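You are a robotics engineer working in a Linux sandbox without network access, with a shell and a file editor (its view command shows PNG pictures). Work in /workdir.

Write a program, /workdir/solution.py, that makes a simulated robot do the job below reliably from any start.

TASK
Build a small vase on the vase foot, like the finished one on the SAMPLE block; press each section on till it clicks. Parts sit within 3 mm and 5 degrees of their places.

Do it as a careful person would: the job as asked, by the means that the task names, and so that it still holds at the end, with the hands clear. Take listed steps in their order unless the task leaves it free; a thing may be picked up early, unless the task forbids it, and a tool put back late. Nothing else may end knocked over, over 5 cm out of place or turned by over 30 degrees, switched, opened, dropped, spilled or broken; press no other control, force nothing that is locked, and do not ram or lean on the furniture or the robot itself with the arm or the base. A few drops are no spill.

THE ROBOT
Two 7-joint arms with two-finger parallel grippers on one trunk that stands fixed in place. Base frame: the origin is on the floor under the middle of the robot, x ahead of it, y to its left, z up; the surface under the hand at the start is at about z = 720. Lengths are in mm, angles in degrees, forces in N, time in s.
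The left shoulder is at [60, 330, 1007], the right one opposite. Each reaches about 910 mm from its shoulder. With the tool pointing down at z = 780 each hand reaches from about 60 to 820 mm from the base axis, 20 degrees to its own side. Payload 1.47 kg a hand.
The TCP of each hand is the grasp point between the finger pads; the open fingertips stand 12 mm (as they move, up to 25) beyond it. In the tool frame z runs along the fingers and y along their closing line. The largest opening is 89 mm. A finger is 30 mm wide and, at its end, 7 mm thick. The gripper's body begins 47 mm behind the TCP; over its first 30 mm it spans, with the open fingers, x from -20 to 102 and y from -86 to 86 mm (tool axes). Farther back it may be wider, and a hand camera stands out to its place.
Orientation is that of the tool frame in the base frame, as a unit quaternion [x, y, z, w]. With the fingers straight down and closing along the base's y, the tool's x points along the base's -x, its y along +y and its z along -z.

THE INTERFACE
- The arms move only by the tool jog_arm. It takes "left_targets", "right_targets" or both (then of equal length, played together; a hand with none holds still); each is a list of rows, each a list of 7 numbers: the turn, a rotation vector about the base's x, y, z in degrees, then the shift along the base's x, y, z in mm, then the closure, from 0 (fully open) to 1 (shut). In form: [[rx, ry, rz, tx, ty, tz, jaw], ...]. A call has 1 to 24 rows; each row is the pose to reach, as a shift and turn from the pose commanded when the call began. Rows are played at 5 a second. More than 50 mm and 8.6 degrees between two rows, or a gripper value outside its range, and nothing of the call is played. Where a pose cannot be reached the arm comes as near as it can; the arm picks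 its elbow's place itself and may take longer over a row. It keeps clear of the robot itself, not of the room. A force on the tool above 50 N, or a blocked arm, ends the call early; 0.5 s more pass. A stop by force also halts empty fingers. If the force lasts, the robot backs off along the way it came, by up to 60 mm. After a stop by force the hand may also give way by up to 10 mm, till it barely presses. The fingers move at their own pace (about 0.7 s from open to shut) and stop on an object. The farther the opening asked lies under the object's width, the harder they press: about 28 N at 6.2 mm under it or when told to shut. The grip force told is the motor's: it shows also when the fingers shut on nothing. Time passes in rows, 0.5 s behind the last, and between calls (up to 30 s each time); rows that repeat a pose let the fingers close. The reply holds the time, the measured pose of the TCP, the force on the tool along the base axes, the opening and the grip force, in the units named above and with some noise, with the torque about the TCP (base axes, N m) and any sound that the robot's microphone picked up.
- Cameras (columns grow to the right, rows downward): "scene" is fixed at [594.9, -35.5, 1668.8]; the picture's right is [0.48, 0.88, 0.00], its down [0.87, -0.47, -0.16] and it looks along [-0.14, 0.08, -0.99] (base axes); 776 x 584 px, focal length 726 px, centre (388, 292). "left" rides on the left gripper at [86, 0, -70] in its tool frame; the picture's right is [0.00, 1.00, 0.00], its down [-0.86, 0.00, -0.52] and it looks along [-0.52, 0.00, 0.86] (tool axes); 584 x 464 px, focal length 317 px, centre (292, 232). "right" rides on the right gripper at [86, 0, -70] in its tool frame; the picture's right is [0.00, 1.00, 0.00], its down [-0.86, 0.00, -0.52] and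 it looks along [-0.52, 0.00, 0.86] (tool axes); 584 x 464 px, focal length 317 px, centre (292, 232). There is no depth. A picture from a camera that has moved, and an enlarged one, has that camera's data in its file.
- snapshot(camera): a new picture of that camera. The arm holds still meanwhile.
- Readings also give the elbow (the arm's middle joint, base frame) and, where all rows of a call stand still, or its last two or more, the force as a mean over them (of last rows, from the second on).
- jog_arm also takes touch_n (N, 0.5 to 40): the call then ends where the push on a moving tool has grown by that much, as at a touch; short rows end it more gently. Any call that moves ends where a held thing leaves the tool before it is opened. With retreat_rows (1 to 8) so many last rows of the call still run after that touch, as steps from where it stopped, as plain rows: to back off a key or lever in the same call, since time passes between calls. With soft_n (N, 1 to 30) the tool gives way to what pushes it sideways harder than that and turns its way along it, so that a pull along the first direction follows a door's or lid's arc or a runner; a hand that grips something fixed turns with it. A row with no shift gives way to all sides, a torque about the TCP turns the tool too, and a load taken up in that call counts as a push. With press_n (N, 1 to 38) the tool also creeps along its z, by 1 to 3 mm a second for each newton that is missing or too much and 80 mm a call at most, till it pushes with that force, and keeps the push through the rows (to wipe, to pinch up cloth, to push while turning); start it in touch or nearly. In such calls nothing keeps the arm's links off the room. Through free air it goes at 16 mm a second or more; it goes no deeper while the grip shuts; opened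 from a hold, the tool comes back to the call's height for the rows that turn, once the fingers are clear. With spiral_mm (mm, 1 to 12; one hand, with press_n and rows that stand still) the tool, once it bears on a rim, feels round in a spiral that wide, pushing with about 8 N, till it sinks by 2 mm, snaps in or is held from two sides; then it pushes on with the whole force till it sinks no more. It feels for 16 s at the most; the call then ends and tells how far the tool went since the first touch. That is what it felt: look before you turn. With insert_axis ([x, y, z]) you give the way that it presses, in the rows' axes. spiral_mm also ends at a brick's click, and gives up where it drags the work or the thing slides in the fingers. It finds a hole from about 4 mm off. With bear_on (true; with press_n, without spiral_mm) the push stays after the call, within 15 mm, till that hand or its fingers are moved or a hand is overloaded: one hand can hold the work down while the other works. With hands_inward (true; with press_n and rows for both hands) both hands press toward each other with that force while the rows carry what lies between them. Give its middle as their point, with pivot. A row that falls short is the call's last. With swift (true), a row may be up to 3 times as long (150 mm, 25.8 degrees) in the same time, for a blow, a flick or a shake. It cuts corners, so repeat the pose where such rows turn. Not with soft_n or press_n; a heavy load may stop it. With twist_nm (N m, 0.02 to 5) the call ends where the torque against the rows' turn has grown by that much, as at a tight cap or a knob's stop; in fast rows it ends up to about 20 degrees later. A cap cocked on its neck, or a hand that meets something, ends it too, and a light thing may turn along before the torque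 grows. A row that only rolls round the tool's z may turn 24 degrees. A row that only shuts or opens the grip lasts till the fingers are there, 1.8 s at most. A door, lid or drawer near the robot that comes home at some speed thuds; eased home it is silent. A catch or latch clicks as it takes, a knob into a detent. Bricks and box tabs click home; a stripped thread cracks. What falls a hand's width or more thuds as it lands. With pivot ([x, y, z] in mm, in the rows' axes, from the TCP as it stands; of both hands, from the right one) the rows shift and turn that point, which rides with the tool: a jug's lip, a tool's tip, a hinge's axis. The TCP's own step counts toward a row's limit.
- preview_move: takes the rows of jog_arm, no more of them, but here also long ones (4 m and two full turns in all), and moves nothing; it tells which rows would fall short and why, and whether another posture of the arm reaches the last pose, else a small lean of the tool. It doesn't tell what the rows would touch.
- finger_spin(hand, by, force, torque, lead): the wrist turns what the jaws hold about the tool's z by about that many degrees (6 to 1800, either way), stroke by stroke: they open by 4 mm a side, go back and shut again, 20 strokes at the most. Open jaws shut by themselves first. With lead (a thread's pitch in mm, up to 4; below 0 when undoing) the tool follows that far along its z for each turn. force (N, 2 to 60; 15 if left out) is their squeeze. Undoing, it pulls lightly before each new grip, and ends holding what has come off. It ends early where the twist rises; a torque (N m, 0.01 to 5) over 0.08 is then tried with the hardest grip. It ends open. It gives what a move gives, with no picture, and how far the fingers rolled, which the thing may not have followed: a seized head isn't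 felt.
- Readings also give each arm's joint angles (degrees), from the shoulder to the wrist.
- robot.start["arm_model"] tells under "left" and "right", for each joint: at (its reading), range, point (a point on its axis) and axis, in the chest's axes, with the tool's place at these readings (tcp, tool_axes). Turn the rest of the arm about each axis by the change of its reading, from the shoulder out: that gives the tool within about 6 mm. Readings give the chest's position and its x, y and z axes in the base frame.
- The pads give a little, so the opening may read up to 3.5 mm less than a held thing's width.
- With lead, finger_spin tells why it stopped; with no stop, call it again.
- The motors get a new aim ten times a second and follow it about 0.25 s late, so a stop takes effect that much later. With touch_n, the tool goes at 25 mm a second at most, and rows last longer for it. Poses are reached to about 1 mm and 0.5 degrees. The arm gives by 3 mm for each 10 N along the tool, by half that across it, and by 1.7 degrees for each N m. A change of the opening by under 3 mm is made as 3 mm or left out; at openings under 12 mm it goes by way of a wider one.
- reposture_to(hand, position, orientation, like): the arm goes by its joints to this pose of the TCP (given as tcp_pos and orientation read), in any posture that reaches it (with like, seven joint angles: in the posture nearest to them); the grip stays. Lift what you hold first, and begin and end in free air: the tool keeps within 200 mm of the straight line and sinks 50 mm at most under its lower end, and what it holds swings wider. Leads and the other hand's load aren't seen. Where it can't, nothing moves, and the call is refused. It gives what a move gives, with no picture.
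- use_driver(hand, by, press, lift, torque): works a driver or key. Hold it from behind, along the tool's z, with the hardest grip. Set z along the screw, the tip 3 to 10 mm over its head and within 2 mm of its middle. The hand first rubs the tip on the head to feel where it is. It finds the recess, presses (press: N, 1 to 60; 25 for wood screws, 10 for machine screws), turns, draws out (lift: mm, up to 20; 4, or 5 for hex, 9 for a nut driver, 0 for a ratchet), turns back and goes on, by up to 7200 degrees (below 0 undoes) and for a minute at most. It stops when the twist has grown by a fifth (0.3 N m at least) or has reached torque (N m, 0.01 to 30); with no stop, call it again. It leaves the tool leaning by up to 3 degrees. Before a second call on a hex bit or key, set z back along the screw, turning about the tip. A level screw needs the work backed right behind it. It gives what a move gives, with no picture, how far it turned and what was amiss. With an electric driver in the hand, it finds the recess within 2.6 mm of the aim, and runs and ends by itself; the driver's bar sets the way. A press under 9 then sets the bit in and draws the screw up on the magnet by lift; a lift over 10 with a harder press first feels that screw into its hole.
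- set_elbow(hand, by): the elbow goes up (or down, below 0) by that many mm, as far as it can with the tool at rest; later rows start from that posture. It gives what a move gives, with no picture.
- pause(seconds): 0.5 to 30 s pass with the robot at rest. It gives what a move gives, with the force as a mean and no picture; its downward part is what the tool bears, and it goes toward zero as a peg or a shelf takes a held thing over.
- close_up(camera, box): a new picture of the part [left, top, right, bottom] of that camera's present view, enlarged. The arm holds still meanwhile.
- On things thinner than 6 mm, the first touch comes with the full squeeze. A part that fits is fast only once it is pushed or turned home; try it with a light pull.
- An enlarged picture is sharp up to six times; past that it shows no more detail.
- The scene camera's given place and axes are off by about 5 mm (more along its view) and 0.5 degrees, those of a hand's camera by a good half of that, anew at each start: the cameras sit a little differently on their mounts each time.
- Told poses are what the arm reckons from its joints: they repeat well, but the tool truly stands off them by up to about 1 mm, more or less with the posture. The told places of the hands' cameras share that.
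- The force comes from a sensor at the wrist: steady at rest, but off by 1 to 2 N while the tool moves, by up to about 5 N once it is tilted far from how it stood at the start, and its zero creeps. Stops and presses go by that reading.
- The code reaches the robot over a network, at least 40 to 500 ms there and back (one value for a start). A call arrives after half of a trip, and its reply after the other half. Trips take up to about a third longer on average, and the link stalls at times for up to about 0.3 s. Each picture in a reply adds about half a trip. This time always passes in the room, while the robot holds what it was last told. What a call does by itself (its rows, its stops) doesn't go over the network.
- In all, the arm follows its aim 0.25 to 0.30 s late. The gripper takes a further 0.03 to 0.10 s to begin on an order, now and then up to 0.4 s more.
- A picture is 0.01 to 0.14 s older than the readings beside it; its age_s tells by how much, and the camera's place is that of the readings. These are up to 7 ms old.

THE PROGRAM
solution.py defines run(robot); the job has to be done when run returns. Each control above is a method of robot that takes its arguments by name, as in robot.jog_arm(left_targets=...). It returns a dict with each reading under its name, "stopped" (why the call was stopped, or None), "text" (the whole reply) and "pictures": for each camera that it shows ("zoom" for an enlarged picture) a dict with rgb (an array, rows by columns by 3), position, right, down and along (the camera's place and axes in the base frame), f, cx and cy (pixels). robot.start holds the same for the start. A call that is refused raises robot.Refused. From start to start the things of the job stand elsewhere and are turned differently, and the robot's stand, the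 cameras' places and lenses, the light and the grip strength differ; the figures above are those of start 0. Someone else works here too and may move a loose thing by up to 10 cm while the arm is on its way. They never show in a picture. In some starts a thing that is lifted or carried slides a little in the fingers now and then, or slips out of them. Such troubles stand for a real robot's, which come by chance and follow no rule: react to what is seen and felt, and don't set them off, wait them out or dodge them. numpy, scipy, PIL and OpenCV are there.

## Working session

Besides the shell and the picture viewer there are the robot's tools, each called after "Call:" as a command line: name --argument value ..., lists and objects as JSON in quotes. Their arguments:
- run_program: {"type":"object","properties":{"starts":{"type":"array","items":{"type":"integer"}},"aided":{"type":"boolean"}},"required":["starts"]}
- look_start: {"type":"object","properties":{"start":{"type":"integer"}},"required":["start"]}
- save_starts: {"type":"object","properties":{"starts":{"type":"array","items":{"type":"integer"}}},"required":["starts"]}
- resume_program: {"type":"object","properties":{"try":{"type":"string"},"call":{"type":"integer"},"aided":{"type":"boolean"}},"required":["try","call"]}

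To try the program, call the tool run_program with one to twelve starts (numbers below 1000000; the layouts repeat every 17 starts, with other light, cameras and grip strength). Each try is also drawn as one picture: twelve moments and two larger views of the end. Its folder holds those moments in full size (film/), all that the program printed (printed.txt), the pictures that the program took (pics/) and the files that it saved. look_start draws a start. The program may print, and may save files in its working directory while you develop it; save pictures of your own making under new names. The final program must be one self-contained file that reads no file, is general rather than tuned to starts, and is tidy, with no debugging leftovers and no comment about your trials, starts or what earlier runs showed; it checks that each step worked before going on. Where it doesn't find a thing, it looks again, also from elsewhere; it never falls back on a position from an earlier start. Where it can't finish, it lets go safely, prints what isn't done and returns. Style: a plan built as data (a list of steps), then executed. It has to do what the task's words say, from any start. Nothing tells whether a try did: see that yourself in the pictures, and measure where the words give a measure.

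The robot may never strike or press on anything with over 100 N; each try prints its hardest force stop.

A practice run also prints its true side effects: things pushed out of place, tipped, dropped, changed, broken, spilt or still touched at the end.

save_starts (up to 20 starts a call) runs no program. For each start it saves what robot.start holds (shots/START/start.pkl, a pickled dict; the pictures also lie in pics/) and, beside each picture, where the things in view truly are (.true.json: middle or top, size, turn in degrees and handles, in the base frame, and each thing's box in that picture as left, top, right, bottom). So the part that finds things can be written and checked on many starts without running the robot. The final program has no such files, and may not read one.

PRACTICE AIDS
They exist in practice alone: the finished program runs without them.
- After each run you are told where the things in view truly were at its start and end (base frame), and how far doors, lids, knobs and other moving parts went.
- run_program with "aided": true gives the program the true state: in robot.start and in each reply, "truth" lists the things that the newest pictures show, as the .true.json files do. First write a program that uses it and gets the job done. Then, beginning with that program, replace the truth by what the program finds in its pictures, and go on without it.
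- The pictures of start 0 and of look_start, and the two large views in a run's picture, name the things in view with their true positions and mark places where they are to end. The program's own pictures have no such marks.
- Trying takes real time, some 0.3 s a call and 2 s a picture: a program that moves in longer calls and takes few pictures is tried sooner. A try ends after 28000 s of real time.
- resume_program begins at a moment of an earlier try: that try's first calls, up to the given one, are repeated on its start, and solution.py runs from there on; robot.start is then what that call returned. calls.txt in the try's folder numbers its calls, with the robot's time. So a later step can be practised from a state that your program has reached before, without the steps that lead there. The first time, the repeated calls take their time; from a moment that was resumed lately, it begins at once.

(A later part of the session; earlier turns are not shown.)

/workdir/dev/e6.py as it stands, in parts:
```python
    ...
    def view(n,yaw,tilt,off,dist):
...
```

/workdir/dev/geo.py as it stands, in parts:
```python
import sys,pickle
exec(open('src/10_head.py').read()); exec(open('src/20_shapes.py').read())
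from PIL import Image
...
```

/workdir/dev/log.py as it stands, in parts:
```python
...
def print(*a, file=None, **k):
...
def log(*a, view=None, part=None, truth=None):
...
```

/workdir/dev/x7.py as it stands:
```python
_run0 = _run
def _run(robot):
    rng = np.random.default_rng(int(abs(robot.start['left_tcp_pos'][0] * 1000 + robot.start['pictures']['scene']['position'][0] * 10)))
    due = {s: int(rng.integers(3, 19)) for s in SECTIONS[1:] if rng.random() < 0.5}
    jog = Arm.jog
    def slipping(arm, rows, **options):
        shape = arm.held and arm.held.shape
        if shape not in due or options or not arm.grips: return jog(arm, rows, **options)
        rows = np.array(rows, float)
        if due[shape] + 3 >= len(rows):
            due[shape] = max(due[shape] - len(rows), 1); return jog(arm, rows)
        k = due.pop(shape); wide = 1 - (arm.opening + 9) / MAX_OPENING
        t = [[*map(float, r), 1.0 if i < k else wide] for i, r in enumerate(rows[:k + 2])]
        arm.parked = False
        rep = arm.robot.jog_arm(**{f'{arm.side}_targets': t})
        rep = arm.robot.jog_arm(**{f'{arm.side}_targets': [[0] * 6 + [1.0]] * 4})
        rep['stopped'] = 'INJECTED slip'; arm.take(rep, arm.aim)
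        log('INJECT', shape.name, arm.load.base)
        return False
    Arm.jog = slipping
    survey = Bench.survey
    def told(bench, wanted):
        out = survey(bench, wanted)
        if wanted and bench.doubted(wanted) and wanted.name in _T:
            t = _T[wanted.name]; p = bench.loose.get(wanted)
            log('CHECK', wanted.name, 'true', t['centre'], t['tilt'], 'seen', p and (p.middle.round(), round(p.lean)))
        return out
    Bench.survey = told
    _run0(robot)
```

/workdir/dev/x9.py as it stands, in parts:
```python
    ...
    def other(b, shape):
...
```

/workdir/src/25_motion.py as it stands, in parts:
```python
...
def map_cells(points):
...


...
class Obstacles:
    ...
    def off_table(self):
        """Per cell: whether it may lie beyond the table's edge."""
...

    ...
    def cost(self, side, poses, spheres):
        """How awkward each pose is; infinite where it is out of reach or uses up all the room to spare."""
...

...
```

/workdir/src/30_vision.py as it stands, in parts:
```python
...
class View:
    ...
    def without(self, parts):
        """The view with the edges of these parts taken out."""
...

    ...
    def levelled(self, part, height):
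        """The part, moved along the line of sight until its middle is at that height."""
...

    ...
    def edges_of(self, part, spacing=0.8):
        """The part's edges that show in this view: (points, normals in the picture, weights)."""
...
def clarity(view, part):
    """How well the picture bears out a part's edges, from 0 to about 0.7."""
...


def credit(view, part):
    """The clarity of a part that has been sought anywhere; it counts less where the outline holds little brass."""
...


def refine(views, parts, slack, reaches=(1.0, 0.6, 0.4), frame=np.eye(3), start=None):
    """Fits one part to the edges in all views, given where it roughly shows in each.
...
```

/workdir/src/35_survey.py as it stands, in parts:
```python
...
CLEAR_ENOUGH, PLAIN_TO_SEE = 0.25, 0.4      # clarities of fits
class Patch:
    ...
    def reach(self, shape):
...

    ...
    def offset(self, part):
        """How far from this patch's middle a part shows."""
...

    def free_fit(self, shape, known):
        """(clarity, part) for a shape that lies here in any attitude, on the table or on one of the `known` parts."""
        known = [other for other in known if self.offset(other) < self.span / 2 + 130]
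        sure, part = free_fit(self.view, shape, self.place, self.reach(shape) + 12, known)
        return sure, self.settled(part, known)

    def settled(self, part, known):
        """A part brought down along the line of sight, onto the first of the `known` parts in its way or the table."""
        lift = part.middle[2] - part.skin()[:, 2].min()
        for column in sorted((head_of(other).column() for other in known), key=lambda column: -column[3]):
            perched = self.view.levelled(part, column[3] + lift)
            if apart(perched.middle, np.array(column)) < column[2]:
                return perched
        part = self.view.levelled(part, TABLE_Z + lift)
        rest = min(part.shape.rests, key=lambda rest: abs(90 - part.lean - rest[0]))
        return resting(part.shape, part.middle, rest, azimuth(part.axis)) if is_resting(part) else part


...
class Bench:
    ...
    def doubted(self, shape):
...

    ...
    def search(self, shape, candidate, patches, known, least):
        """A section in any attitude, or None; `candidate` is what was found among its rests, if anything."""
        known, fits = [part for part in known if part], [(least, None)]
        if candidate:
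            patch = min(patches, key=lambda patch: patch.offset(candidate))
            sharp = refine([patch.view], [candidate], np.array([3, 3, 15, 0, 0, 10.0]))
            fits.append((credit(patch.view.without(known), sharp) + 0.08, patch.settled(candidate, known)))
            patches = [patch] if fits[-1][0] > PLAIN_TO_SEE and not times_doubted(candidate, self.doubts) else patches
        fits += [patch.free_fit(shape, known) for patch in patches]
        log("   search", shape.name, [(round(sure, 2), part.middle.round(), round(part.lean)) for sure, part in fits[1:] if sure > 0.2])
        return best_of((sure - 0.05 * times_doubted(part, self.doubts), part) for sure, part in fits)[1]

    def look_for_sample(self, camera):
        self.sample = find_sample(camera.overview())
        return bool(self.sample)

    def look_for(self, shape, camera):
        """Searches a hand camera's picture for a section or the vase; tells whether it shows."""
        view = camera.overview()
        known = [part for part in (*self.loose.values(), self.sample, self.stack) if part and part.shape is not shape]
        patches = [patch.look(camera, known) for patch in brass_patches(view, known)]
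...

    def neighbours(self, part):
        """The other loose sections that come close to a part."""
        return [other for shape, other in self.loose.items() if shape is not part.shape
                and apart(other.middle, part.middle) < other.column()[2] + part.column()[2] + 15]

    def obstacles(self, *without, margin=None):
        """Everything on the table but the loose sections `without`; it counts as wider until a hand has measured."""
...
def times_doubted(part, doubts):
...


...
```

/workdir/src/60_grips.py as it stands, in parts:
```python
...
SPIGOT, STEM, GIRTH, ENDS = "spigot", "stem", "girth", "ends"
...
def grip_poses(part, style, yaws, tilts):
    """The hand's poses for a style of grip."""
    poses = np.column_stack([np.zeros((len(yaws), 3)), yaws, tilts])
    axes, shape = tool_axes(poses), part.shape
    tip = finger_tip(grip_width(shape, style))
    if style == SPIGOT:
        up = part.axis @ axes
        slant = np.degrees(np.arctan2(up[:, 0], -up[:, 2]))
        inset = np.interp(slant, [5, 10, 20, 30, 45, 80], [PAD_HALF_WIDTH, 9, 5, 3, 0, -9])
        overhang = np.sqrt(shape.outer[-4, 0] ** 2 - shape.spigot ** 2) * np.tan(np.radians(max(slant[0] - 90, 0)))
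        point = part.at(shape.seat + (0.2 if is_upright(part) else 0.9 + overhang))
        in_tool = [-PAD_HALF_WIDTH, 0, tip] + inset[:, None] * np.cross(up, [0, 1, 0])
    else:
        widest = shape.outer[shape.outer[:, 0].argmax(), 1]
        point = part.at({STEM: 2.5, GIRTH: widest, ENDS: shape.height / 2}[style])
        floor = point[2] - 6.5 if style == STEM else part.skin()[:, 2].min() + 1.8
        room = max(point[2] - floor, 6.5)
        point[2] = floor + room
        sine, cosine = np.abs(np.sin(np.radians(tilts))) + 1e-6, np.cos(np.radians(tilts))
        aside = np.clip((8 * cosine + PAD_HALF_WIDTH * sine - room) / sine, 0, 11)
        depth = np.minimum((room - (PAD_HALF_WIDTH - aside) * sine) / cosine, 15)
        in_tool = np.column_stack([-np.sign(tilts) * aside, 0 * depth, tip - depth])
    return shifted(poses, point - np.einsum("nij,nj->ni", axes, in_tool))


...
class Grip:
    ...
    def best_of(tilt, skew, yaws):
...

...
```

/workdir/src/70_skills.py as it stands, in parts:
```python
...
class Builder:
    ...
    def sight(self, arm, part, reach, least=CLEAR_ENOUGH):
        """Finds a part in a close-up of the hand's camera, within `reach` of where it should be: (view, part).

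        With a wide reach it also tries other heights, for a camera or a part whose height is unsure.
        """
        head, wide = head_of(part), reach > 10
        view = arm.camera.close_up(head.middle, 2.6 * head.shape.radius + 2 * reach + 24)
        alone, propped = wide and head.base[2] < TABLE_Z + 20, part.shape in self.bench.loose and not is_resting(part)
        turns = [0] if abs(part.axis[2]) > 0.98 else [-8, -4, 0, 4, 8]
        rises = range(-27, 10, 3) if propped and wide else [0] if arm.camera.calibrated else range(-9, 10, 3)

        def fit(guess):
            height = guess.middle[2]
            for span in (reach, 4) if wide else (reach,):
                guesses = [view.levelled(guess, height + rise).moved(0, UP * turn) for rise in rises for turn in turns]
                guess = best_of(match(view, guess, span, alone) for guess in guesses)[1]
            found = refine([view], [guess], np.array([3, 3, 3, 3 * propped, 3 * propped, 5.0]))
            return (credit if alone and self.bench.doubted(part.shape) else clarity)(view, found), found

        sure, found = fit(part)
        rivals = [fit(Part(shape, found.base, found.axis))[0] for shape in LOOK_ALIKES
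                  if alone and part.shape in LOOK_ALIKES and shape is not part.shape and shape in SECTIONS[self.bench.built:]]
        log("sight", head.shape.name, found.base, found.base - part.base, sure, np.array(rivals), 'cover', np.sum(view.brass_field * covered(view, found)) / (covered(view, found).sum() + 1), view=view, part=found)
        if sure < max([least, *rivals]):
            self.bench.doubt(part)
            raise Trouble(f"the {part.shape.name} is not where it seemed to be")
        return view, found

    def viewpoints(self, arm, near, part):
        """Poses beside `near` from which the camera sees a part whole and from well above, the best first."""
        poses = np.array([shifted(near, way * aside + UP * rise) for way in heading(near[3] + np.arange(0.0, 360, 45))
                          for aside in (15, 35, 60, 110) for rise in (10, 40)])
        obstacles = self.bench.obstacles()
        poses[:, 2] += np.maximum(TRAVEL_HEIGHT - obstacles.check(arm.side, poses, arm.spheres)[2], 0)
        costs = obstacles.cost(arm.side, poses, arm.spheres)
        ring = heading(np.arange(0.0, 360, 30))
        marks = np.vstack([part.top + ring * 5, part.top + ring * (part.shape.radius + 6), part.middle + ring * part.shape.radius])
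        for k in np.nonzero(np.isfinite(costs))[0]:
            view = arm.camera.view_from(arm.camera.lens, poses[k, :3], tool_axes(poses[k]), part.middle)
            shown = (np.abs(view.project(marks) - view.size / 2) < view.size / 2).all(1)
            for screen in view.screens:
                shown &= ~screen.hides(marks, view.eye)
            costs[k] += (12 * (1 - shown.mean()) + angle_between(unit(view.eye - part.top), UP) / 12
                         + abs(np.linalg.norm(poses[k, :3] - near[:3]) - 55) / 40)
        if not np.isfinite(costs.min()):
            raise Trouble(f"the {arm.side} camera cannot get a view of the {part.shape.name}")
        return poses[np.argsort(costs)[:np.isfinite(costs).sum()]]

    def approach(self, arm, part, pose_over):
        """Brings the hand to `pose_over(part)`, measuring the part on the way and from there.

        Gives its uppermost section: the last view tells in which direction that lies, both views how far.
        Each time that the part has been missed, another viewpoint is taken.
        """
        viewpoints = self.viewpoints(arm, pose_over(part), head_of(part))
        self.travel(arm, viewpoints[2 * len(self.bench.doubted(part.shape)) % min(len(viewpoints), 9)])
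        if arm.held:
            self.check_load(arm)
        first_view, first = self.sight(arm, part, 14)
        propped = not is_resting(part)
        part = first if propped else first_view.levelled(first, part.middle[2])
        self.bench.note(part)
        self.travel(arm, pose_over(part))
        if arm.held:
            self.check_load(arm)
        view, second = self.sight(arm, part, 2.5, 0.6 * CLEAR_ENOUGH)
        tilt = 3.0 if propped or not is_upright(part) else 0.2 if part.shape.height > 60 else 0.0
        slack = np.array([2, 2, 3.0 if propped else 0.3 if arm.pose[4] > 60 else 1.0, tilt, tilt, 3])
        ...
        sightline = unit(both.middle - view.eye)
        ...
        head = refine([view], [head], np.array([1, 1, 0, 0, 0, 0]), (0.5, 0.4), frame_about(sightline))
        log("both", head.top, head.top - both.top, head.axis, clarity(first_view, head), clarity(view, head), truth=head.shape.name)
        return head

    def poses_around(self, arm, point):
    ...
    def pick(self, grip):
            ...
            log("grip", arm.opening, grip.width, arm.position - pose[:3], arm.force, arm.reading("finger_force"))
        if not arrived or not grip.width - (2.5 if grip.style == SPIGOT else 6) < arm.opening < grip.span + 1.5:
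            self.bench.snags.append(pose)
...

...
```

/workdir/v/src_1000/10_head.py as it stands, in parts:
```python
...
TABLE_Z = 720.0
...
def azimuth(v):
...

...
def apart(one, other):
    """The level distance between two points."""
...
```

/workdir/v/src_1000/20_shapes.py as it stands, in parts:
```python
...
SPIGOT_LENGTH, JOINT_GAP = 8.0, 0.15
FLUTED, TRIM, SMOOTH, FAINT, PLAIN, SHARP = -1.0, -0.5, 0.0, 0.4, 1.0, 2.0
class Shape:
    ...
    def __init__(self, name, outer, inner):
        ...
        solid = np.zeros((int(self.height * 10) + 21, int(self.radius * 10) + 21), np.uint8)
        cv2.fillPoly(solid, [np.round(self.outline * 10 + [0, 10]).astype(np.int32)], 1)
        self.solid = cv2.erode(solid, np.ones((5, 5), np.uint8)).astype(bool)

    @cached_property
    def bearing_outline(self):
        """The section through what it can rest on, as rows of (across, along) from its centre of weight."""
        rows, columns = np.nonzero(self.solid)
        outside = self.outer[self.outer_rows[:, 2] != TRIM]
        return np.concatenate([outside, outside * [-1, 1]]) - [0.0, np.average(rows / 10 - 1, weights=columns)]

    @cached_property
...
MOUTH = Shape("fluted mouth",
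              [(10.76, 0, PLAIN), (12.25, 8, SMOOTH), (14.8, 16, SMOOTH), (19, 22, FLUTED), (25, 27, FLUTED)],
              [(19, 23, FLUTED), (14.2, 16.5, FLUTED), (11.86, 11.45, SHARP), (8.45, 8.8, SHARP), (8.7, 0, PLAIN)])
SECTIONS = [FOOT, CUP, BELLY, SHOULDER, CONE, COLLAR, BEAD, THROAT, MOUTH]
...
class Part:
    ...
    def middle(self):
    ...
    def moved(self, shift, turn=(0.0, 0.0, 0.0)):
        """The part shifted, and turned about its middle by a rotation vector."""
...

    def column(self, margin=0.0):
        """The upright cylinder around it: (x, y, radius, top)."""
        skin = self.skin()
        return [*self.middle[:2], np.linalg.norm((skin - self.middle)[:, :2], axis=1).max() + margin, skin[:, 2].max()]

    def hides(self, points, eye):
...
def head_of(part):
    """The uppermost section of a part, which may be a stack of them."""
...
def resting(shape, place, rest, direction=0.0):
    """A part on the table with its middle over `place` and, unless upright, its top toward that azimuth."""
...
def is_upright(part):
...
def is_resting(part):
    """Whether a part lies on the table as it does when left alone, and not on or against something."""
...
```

```bash
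cd /workdir && grep -v "   found" runs/026_start67/log.txt | sed -E 's/ +/ /g; s/; the commanded.*//; s/survey.*\}/survey/' | cut -c1-200 | grep -B16 "vase is not where"; python3 -c "
from PIL import Image
fs=['runs/026_start67/fit050.jpg','runs/026_start67/fit052.jpg','runs/026_start67/fit054.jpg','runs/026_start73/fit072.jpg','runs/026_start77/fit071.jpg','runs/026_start77/fit073.jpg']
ims=[Image.open(f) for f in fs]
w,h=ims[0].size
M=Image.new('RGB',(3*w,2*h))
for i,im in enumerate(ims): M.paste(im,((i%3)*w,(i//3)*h))
M.save('v/a.png')"
python3 - <<'E'
import glob,re,numpy as np,collections
D=collections.defaultdict(list)
for f in glob.glob('runs/02[456]_*/log.txt'):
    L=open(f).read().split('\n'); g=None
    for i,l in enumerate(L):
        m=re.search(r'===== put on the (.*) \d',l)
        if m: name=m.group(1)
        if ' choose ' in l: ch=l
        if ' grip ' in l and 'get a grip' not in l: g=l
        m=re.search(r' load \[([^\]]*)\]',l)
        if m and g:
            t=re.search(r"choose \S+ \('\w+', \(\[([^\]]*)\]",ch)
            if t: D[name,float(t.group(1).split(',')[4])>5].append(float(m.group(1).split()[2]))
            g=None
for k in sorted(D): print(k,len(D[k]),np.percentile(D[k],[0,10,25,50,75,90,100]).round(2))
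E
```

```text
[612s c302] load [ 0.01 0.2 -0.18] [-0. -0. 0.] 0.49 [(0.51)] 14.4 #47 TRUE [689.0, -163.0, 857.0] 2
[612s c303] sight shoulder ring [ 688.62 -163.21 720. ] [ 0.25 -0.29 -0. ] 0.28 [] cover 0.65 #48
[612s c303] both [ 688.59 -163.23 824.87] [ 0.16 -0.32 0.09] [ 0. -0. 1.] 0.43 0.29 TRUE [688.0, -162.0, 809.0] 0
[614s c304] over [-0.19 -0.02 0.07] [-0.1 -0.3 0.4] [ 82.9 89.3 -63.7 63. -62.2 47.3 141.5]
[616s c305] entered -0.05 [-0.29 -0.42 -2.43] [ 0.2 -0.4 0.8] True None
[619s c306] entered 0.38 [ 0.31 -0.52 -3.03] [ 0.6 -0.5 1.2] True None
[622s c309] load [ 0.17 -0.12 -0.64] [-0.01 0. 0.02] 0.43 [(0.53)] 14.4 #49 TRUE [620.0, -248.0, 867.0] 1
[622s c310] sight shoulder ring [ 688.39 -162.54 719.94] [ 0.03 0.38 -0.06] 0.5 [] cover 0.51 #50
[625s c312] load [ 0.12 -0.06 -0.17] [-0. 0. 0.] 0.53 [(0.53)] 14.4 #51 TRUE [688.0, -162.0, 858.0] 0
[625s c313] sight shoulder ring [ 688.71 -161.35 720.41] [0.41 1.27 0.41] 0.19 [] cover 0.59 #52
[625s c313] both [ 689.08 -161.42 824.73] [0.25 0.85 0.26] [0. 0. 1.] 0.2 0.24 TRUE [688.0, -162.0, 809.0] 0
[627s c314] over [ 0.25 -0.02 -0.08] [-0.1 -0.4 0.3] [ 82.7 90.3 -64. 62.4 -62.7 48.6 142.5]
[630s c315] entered 0.39 [ 0.25 -0.12 -2.78] [0.5 0.1 1.1] True None
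[632s c316] entered 0.59 [ 0.55 0.18 -3.18] [0.5 0.4 1.1] True None
[635s c319] load [ 0.28 0. -0.96] [-0.01 0. 0.03] 0.45 [(0.51)] 14.4 #53 TRUE [723.0, -158.0, 898.0] 2
[635s c320] sight shoulder ring [ 688.36 -162.65 720. ] [ 0.05 -0.03 0. ] 0.0 [] cover 0.0 #54
put on the neck cone: the vase is not where it seemed to be
('belly ring', False) 15 [-0.24 -0.18 -0.05  0.11  0.4   0.5   1.86]
('belly ring', True) 20 [-0.62 -0.43 -0.29 -0.04  0.39  0.53  0.76]
('fluted mouth', False) 22 [-0.68 -0.28  0.02  0.36  0.59  1.13  8.3 ]
('fluted mouth', True) 9 [-0.55 -0.49  0.14  0.3   0.34  0.36  0.38]
('lower belly cup', False) 30 [-1.14 -0.95 -0.23  0.06  0.24  0.45  0.72]
('lower belly cup', True) 5 [-0.57 -0.44 -0.24 -0.07  0.09  0.17  0.23]
('neck bead', False) 21 [-1.41 -0.32 -0.24 -0.16 -0.1   0.66  1.14]
('neck bead', True) 11 [-0.96 -0.67 -0.62 -0.43 -0.13  0.72  2.99]
('neck collar', False) 18 [-1.16 -0.78 -0.56 -0.22  0.18  0.73  2.37]
('neck collar', True) 14 [-1.44 -1.26 -1.05 -0.7  -0.4   0.35  2.82]
('neck cone', False) 21 [-0.42 -0.24 -0.15  0.11  0.18  0.62  4.38]
('neck cone', True) 15 [-1.5  -1.24 -0.84 -0.59 -0.28 -0.06  0.31]
('shoulder ring', False) 24 [-1.29 -0.7  -0.29 -0.1  -0.01  0.35  0.58]
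('shoulder ring', True) 10 [-1.27 -0.87 -0.4  -0.34 -0.01  0.18  0.27]
('throat tube', False) 30 [-0.47 -0.36 -0.22  0.1   0.33  0.63  0.83]
```

View /workdir/v/a.png

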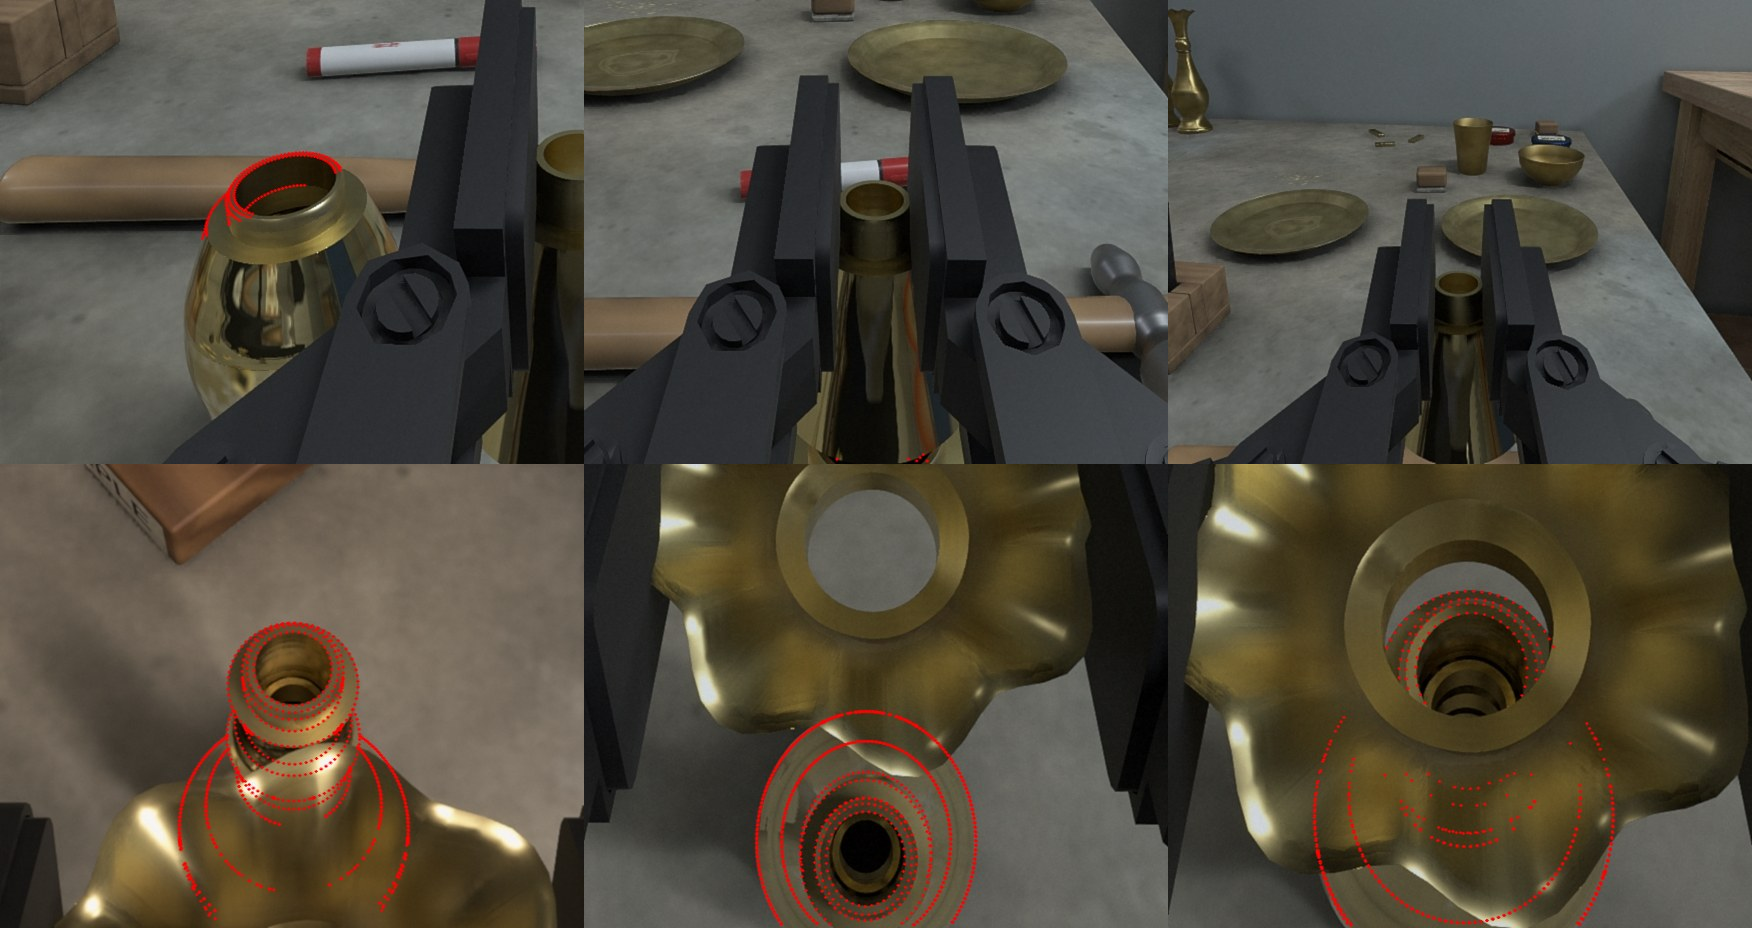

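```bash
cd /workdir && python3 - <<'E'
import glob,re,numpy as np,collections
D=collections.defaultdict(list)
for f in sorted(glob.glob('runs/02[2-6]_*/log.txt')):
    L=open(f).read().split('\n'); cur=None
    for i,l in enumerate(L):
        m=re.search(r'===== put on the (.*) \d',l)
        if m: name=m.group(1)
        m=re.search(r' yaw \S+ \[([^\]]*)\]',l)
        if m: tilt=float(m.group(1).split()[4]); cur=[]; D[name,int(tilt>25)+int(tilt>55)].append(cur)
        if ' over ' in l and cur is not None: cur.append(0)
        m=re.search(r' entered (\S+)',l)
        if m and float(m.group(1))>3.5: cur[-1]=1
for k in sorted(D):
    v=[c for c in D[k] if c]
    print(k,len(v),'first-miss',sum(c[0]==0 for c in v),[''.join(map(str,c)) for c in v if c!=[1]])
E
grep -v "   found" runs/026_start67/log.txt | sed -E 's/ +/ /g; s/; the commanded.*//; s/survey.*\}/survey/' | cut -c1-160 | grep -A40 "vase is not where" | grep -E "CHECK|choose|yaw|entered|both"
```

```text
('belly ring', 0) 37 first-miss 2 ['00000000', '01']
('belly ring', 1) 2 first-miss 0 []
('belly ring', 2) 1 first-miss 0 []
('fluted mouth', 0) 24 first-miss 7 ['01', '01', '01', '01', '01', '01', '01']
('fluted mouth', 1) 3 first-miss 0 []
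('fluted mouth', 2) 5 first-miss 0 []
('lower belly cup', 0) 37 first-miss 0 []
('lower belly cup', 1) 0 first-miss 0 []
('lower belly cup', 2) 3 first-miss 0 []
('neck bead', 0) 24 first-miss 2 ['01', '0001']
('neck bead', 1) 3 first-miss 0 []
('neck bead', 2) 9 first-miss 2 ['0', '01']
('neck collar', 0) 29 first-miss 1 ['01']
('neck collar', 1) 4 first-miss 0 []
('neck collar', 2) 2 first-miss 0 []
('neck cone', 0) 27 first-miss 0 []
('neck cone', 1) 5 first-miss 0 []
('neck cone', 2) 9 first-miss 4 ['01', '00', '01', '0']
('shoulder ring', 0) 37 first-miss 0 []
('shoulder ring', 1) 2 first-miss 0 []
('throat tube', 0) 4 first-miss 0 []
('throat tube', 2) 30 first-miss 5 ['01', '01', '01', '01', '01']
[659s c336] CHECK neck cone true [497.0, -29.0, 735.0] 105 seen (([497., -29., 735.]), 105)
[659s c336] choose 4.68 ('left', ([523.76, -40.5 , 747.17, -23.57, 0. ])) 2.18 None
[682s c340] both [515.24 -37.68 729.45] [-0.05 -0.03 0.03] [ 0.89 -0.38 -0.26] 0.52 0.55 TRUE [497.0, -29.0, 735.0] 105
[691s c344] yaw 6.88 [ 668.82 -165.31 881.31 6.88 104.74]
[698s c350] both [ 686.57 -164.53 825.27] [-0.12 0.18 -0.07] [0. 0. 1.] 0.51 0.31 TRUE [688.0, -162.0, 809.0] 0
[704s c352] entered 6.79 [ 0.93 0.4 -9.32] [0.4 0. 1.7] True None
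[732s c372] choose 2.27 ('right', ([ 450.34, -134.4 , 762.98, 26.62, 0. ])) -0.23 None
```

```bash
cd /workdir && python3 - <<'E'
import glob,re,numpy as np,collections
D=collections.defaultdict(list)
for f in sorted(glob.glob('runs/026_*/log.txt')):
    L=open(f).read().split('\n')
    for i,l in enumerate(L):
        m=re.search(r' sight (.*?) \[.*?\] \[.*?\] (\S+) ',l)
        if m:
            second=' both ' in L[i+1]; first=any(' both ' in x for x in L[i+2:i+4]) and not second
            if not(first or second): continue
            held=' load ' in L[i-1]
            D[m.group(1),held,'2nd' if second else '1st'].append(float(m.group(2)))
for k in sorted(D): print(k,len(D[k]),np.percentile(D[k],[0,10,50,100]).round(2))
E
```

```text
('belly ring', False, '1st') 16 [0.42 0.45 0.53 0.57]
('belly ring', False, '2nd') 16 [0.51 0.52 0.55 0.6 ]
('belly ring', True, '1st') 11 [0.49 0.49 0.54 0.57]
('belly ring', True, '2nd') 11 [0.41 0.41 0.44 0.52]
('fluted mouth', False, '1st') 27 [0.3  0.34 0.44 0.67]
('fluted mouth', False, '2nd') 27 [0.33 0.36 0.51 0.64]
('lower belly cup', False, '1st') 21 [0.32 0.46 0.54 0.59]
('lower belly cup', False, '2nd') 21 [0.44 0.47 0.58 0.61]
('lower belly cup', True, '1st') 11 [0.47 0.5  0.52 0.56]
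('lower belly cup', True, '2nd') 11 [0.45 0.48 0.5  0.58]
('neck bead', False, '1st') 16 [0.48 0.48 0.52 0.6 ]
('neck bead', False, '2nd') 16 [0.48 0.5  0.54 0.59]
('neck bead', True, '1st') 11 [0.36 0.36 0.45 0.53]
('neck bead', True, '2nd') 11 [0.31 0.32 0.35 0.42]
('neck collar', False, '1st') 17 [0.4  0.44 0.51 0.57]
('neck collar', False, '2nd') 17 [0.19 0.41 0.55 0.59]
('neck collar', True, '1st') 11 [0.36 0.4  0.42 0.48]
('neck collar', True, '2nd') 11 [0.21 0.21 0.34 0.42]
('neck cone', False, '1st') 23 [0.45 0.49 0.53 0.61]
('neck cone', False, '2nd') 23 [0.47 0.52 0.55 0.62]
('neck cone', True, '1st') 11 [0.37 0.37 0.41 0.49]
('neck cone', True, '2nd') 11 [0.29 0.33 0.38 0.44]
('shoulder ring', False, '1st') 19 [0.47 0.49 0.53 0.58]
('shoulder ring', False, '2nd') 19 [0.52 0.52 0.55 0.58]
('shoulder ring', True, '1st') 15 [0.28 0.31 0.5  0.59]
('shoulder ring', True, '2nd') 15 [0.19 0.27 0.4  0.46]
('throat tube', False, '1st') 19 [0.43 0.44 0.49 0.52]
('throat tube', False, '2nd') 19 [0.4  0.44 0.47 0.58]
('throat tube', True, '1st') 11 [0.31 0.31 0.39 0.55]
('throat tube', True, '2nd') 11 [0.2  0.21 0.39 0.49]
('vase foot', True, '1st') 12 [0.41 0.44 0.48 0.5 ]
('vase foot', True, '2nd') 12 [0.44 0.45 0.46 0.49]
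```

```bash
cd /workdir && python3 - <<'E'
def edit(p,*pairs):
    s=open(p).read()
    for a,b in pairs:
        assert s.count(a)==1,(p,a,s.count(a))
        s=s.replace(a,b)
    open(p,'w').write(s)

edit('src/20_shapes.py',
('''        cv2.fillPoly(solid, [np.round(self.outline * 10 + [0, 10]).astype(np.int32)], 1)
        self.solid = cv2.erode(solid, np.ones((5, 5), np.uint8)).astype(bool)
''','''        corners = np.round(self.outline * 10 + [0, 10]).astype(np.int32)
        solid = cv2.erode(cv2.fillPoly(solid, [corners], 1), np.ones((5, 5), np.uint8))
        rows, columns = np.nonzero(solid)
        self.weight_height = np.average(rows / 10 - 1, weights=columns)
        self.solid = cv2.polylines(solid, [corners[self.looks == FLUTED]], False, 1, 16).astype(bool)
'''),
('''        rows, columns = np.nonzero(self.solid)
        outside = self.outer[self.outer_rows[:, 2] != TRIM]
        return np.concatenate([outside, outside * [-1, 1]]) - [0.0, np.average(rows / 10 - 1, weights=columns)]
''','''        outside = self.outer[self.outer_rows[:, 2] != TRIM]
        return np.concatenate([outside, outside * [-1, 1]]) - [0.0, self.weight_height]
'''),
('''    def column(self, margin=0.0):
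        """The upright cylinder around it: (x, y, radius, top)."""
        skin = self.skin()
        return [*self.middle[:2], np.linalg.norm((skin - self.middle)[:, :2], axis=1).max() + margin, skin[:, 2].max()]
''','''    def column(self, margin=0.0, depth=np.inf):
        """The upright cylinder around it, down to that depth below its top: (x, y, radius, top)."""
        skin = self.skin()
        top = skin[:, 2].max()
        return np.array([*self.middle[:2], apart(skin[skin[:, 2] > top - depth], self.middle).max() + margin, top])
'''))

edit('src/35_survey.py',
('''        """(clarity, part) for a shape that lies here in any attitude, on the table or on one of the `known` parts."""
        known = [other for other in known if self.offset(other) < self.span / 2 + 130]
        sure, part = free_fit(self.view, shape, self.place, self.reach(shape) + 12, known)
        return sure, self.settled(part, known)

    def settled(self, part, known):
        """A part brought down along the line of sight, onto the first of the `known` parts in its way or the table."""
        lift = part.middle[2] - part.skin()[:, 2].min()
        for column in sorted((head_of(other).column() for other in known), key=lambda column: -column[3]):
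            perched = self.view.levelled(part, column[3] + lift)
            if apart(perched.middle, np.array(column)) < column[2]:
                return perched
        part = self.view.levelled(part, TABLE_Z + lift)
        rest = min(part.shape.rests, key=lambda rest: abs(90 - part.lean - rest[0]))
        return resting(part.shape, part.middle, rest, azimuth(part.axis)) if is_resting(part) else part
''','''        """(clarity, part) for a shape that shows here in any attitude, beside the `known` parts."""
        known = [other for other in known if self.offset(other) < self.span / 2 + 130]
        return free_fit(self.view, shape, self.place, self.reach(shape) + 12, known)

    def supported(self, part, known):
        """Where on its line of sight a part can lie, the highest first: on the `known` parts, or on the table."""
        lift = part.middle[2] - part.skin()[:, 2].min()
        for crown in sorted((other.column(0, SPIGOT_LENGTH + 1) for other in known), key=lambda crown: -crown[3]):
            perched = self.view.levelled(part, crown[3] + lift)
            if apart(perched.middle, crown) < crown[2]:
                yield perched
        part = self.view.levelled(part, TABLE_Z + lift)
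        rest = min(part.shape.rests, key=lambda rest: abs(90 - part.lean - rest[0]))
        yield resting(part.shape, part.middle, rest, azimuth(part.axis)) if is_resting(part) else part
'''),
('''        """A section in any attitude, or None; `candidate` is what was found among its rests, if anything."""
        known, fits = [part for part in known if part], [(least, None)]
        if candidate:
            patch = min(patches, key=lambda patch: patch.offset(candidate))
            sharp = refine([patch.view], [candidate], np.array([3, 3, 15, 0, 0, 10.0]))
            fits.append((credit(patch.view.without(known), sharp) + 0.08, patch.settled(candidate, known)))
            patches = [patch] if fits[-1][0] > PLAIN_TO_SEE and not times_doubted(candidate, self.doubts) else patches
        fits += [patch.free_fit(shape, known) for patch in patches]
''','''        """A section in any attitude, or None; `candidate` is what was found among its rests, if anything.

        A find counts less where the section was sought in vain before, and far from where it went missing.
        """
        known, fits = [part for part in known if part], [(least, None)]

        def weigh(patch, sure, part):
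            part = min(patch.supported(part, known), key=lambda part: times_doubted(part, self.doubts))
            strayed = min((apart(part.middle, lost.middle) for lost in self.doubted(shape)), default=0)
            fits.append((sure - 0.05 * times_doubted(part, self.doubts) - max(strayed - 150, 0) / 2000, part))

        if candidate:
            patch = min(patches, key=lambda patch: patch.offset(candidate))
            sharp = refine([patch.view], [candidate], np.array([3, 3, 15, 0, 0, 10.0]))
            weigh(patch, credit(patch.view.without(known), sharp) + 0.08, candidate)
            patches = [patch] if fits[-1][0] > PLAIN_TO_SEE and not times_doubted(fits[-1][1], self.doubts) else patches
        for patch in patches:
            weigh(patch, *patch.free_fit(shape, known))
'''),
('''        return best_of((sure - 0.05 * times_doubted(part, self.doubts), part) for sure, part in fits)[1]
''','''        return best_of(fits)[1]
'''),
('''    def neighbours(self, part):''','''    def sunk_in_vase(self, part):
        """Whether a loose section seems to stick in the vase, whose own top has then been taken for it."""
        return part.shape in self.loose and apart(part.middle, self.stack.base) < 8 and part.column()[3] < self.stack.top[2] + 14

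    def neighbours(self, part):'''))

edit('src/70_skills.py',
('''        if sure < max([least, *rivals]):''','''        if sure < max([least, *rivals]) or self.bench.sunk_in_vase(found):'''),
('''        costs = obstacles.cost(arm.side, poses, arm.spheres)
        ring''','''        costs = obstacles.cost(arm.side, poses, arm.spheres) + bool(arm.held) * obstacles.off_table[map_cells(poses)]
        ring'''),
('''            costs[k] += (12 * (1 - shown.mean()) + angle_between''','''            costs[k] += (np.interp(shown.mean(), [0, 0.2, 1], [25, 10, 0]) + angle_between'''),
('''        Gives its uppermost section: the last view tells in which direction that lies, both views how far.
''','''        Gives its uppermost section: both views tell how far that lies, the last one, if it shows enough, which way.
'''),
('''        log("both", head.top, head.top - both.top, head.axis, clarity(first_view, head), clarity(view, head), truth=head.shape.name)
        return head
''','''        log("both", head.top, head.top - both.top, head.axis, clarity(first_view, head), clarity(view, head), 'edges', view.edges_of(head)[2].sum(), truth=head.shape.name)
        return both.moved((head.middle - both.middle) * min(view.edges_of(head)[2].sum() / 50, 1))
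'''),
('''(2.5 if grip.style == SPIGOT else 6)''','''(3.2 if grip.style == SPIGOT else 6)'''))
edit('src/60_grips.py',('''(0.2 if is_upright(part) else 0.9 + overhang)''','''(0.6 if is_upright(part) else 0.9 + overhang)'''))
E
cat > dev/t10.py <<'E'
exec(open('dev/lib.py').read())
for s in SECTIONS: print(s.name,round(s.weight_height,2),np.round(s.rests,1).tolist())
Image.fromarray((MOUTH.solid[::-1]*255).astype(np.uint8)).save('v/b.png')
E
python3 dev/t10.py; grep -n "column(" src/*.py | cut -c1-170
```

```text
vase foot 11.1 [[90.0, 16.9], [-25.3, 21.0], [-90.0, 16.9]]
lower belly cup 15.42 [[90.0, 15.5], [21.8, 23.0], [-22.2, 28.5], [-32.6, 28.8], [-90.0, 15.5]]
belly ring 15.2 [[90.0, 15.8], [0.4, 29.4], [-3.9, 29.3], [-90.0, 15.8]]
shoulder ring 14.57 [[90.0, 15.9], [-19.8, 22.0], [-38.6, 21.0], [-90.0, 15.9]]
neck cone 17.5 [[90.0, 20.3], [-14.8, 14.6], [-90.0, 20.3]]
neck collar 10.93 [[90.0, 12.8], [-6.8, 10.3], [-90.0, 12.8]]
neck bead 10.92 [[90.0, 12.9], [18.1, 13.3], [-10.2, 11.7], [-24.4, 11.0], [-90.0, 12.9]]
throat tube 15.11 [[90.0, 15.3], [4.3, 10.2], [-90.0, 15.3]]
fluted mouth 8.19 [[90.0, 13.5], [27.8, 15.8], [-90.0, 13.5]]
src/20_shapes.py:194:    def column(self, margin=0.0, depth=np.inf):
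src/35_survey.py:48:        for crown in sorted((other.column(0, SPIGOT_LENGTH + 1) for other in known), key=lambda crown: -crown[3]):
src/35_survey.py:231:        return part.shape in self.loose and apart(part.middle, self.stack.base) < 8 and part.column()[3] < self.stack.top[2] + 14
src/35_survey.py:236:                and apart(other.middle, part.middle) < other.column()[2] + part.column()[2] + 15]
src/35_survey.py:241:        columns = [part.column(margin) for shape, part in self.loose.items() if shape not in without]
src/60_grips.py:196:    radius, top = part.column(4.0)[2:]
src/60_grips.py:262:        if best[0] > SHOVE_COST + 5 and self.obstacles.room(part.middle, 50) < part.column(25)[2]:
src/70_skills.py:258:            top = max(other.column()[3] for other in [part, *self.bench.neighbours(part)])
```

```bash
cd /workdir && sed -i 's|max(strayed - 150, 0) / 2000|max(strayed - 150, 0) / 3000|' src/35_survey.py && python3 - <<'E'
p='dev/x7.py'; s=open(p).read()
s=s.replace("""p and (p.middle.round(), round(p.lean)))
""","""p and (p.middle.round(), round(p.lean)))
            if t['centre'][2] < 600: raise KeyError('FLOOR')
""").replace("    _run0(robot)\n","    try: _run0(robot)\n    except KeyError as e:\n        if 'FLOOR' not in str(e): raise\n        print('Not done: on the floor')\n")
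open(p,'w').write(s)
E
cp -r src v/src_1340; cat src/*.py dev/log.py dev/x7.py > solution.py; python3 -c "import ast;ast.parse(open('solution.py').read())"
```

```text
(no output)
```

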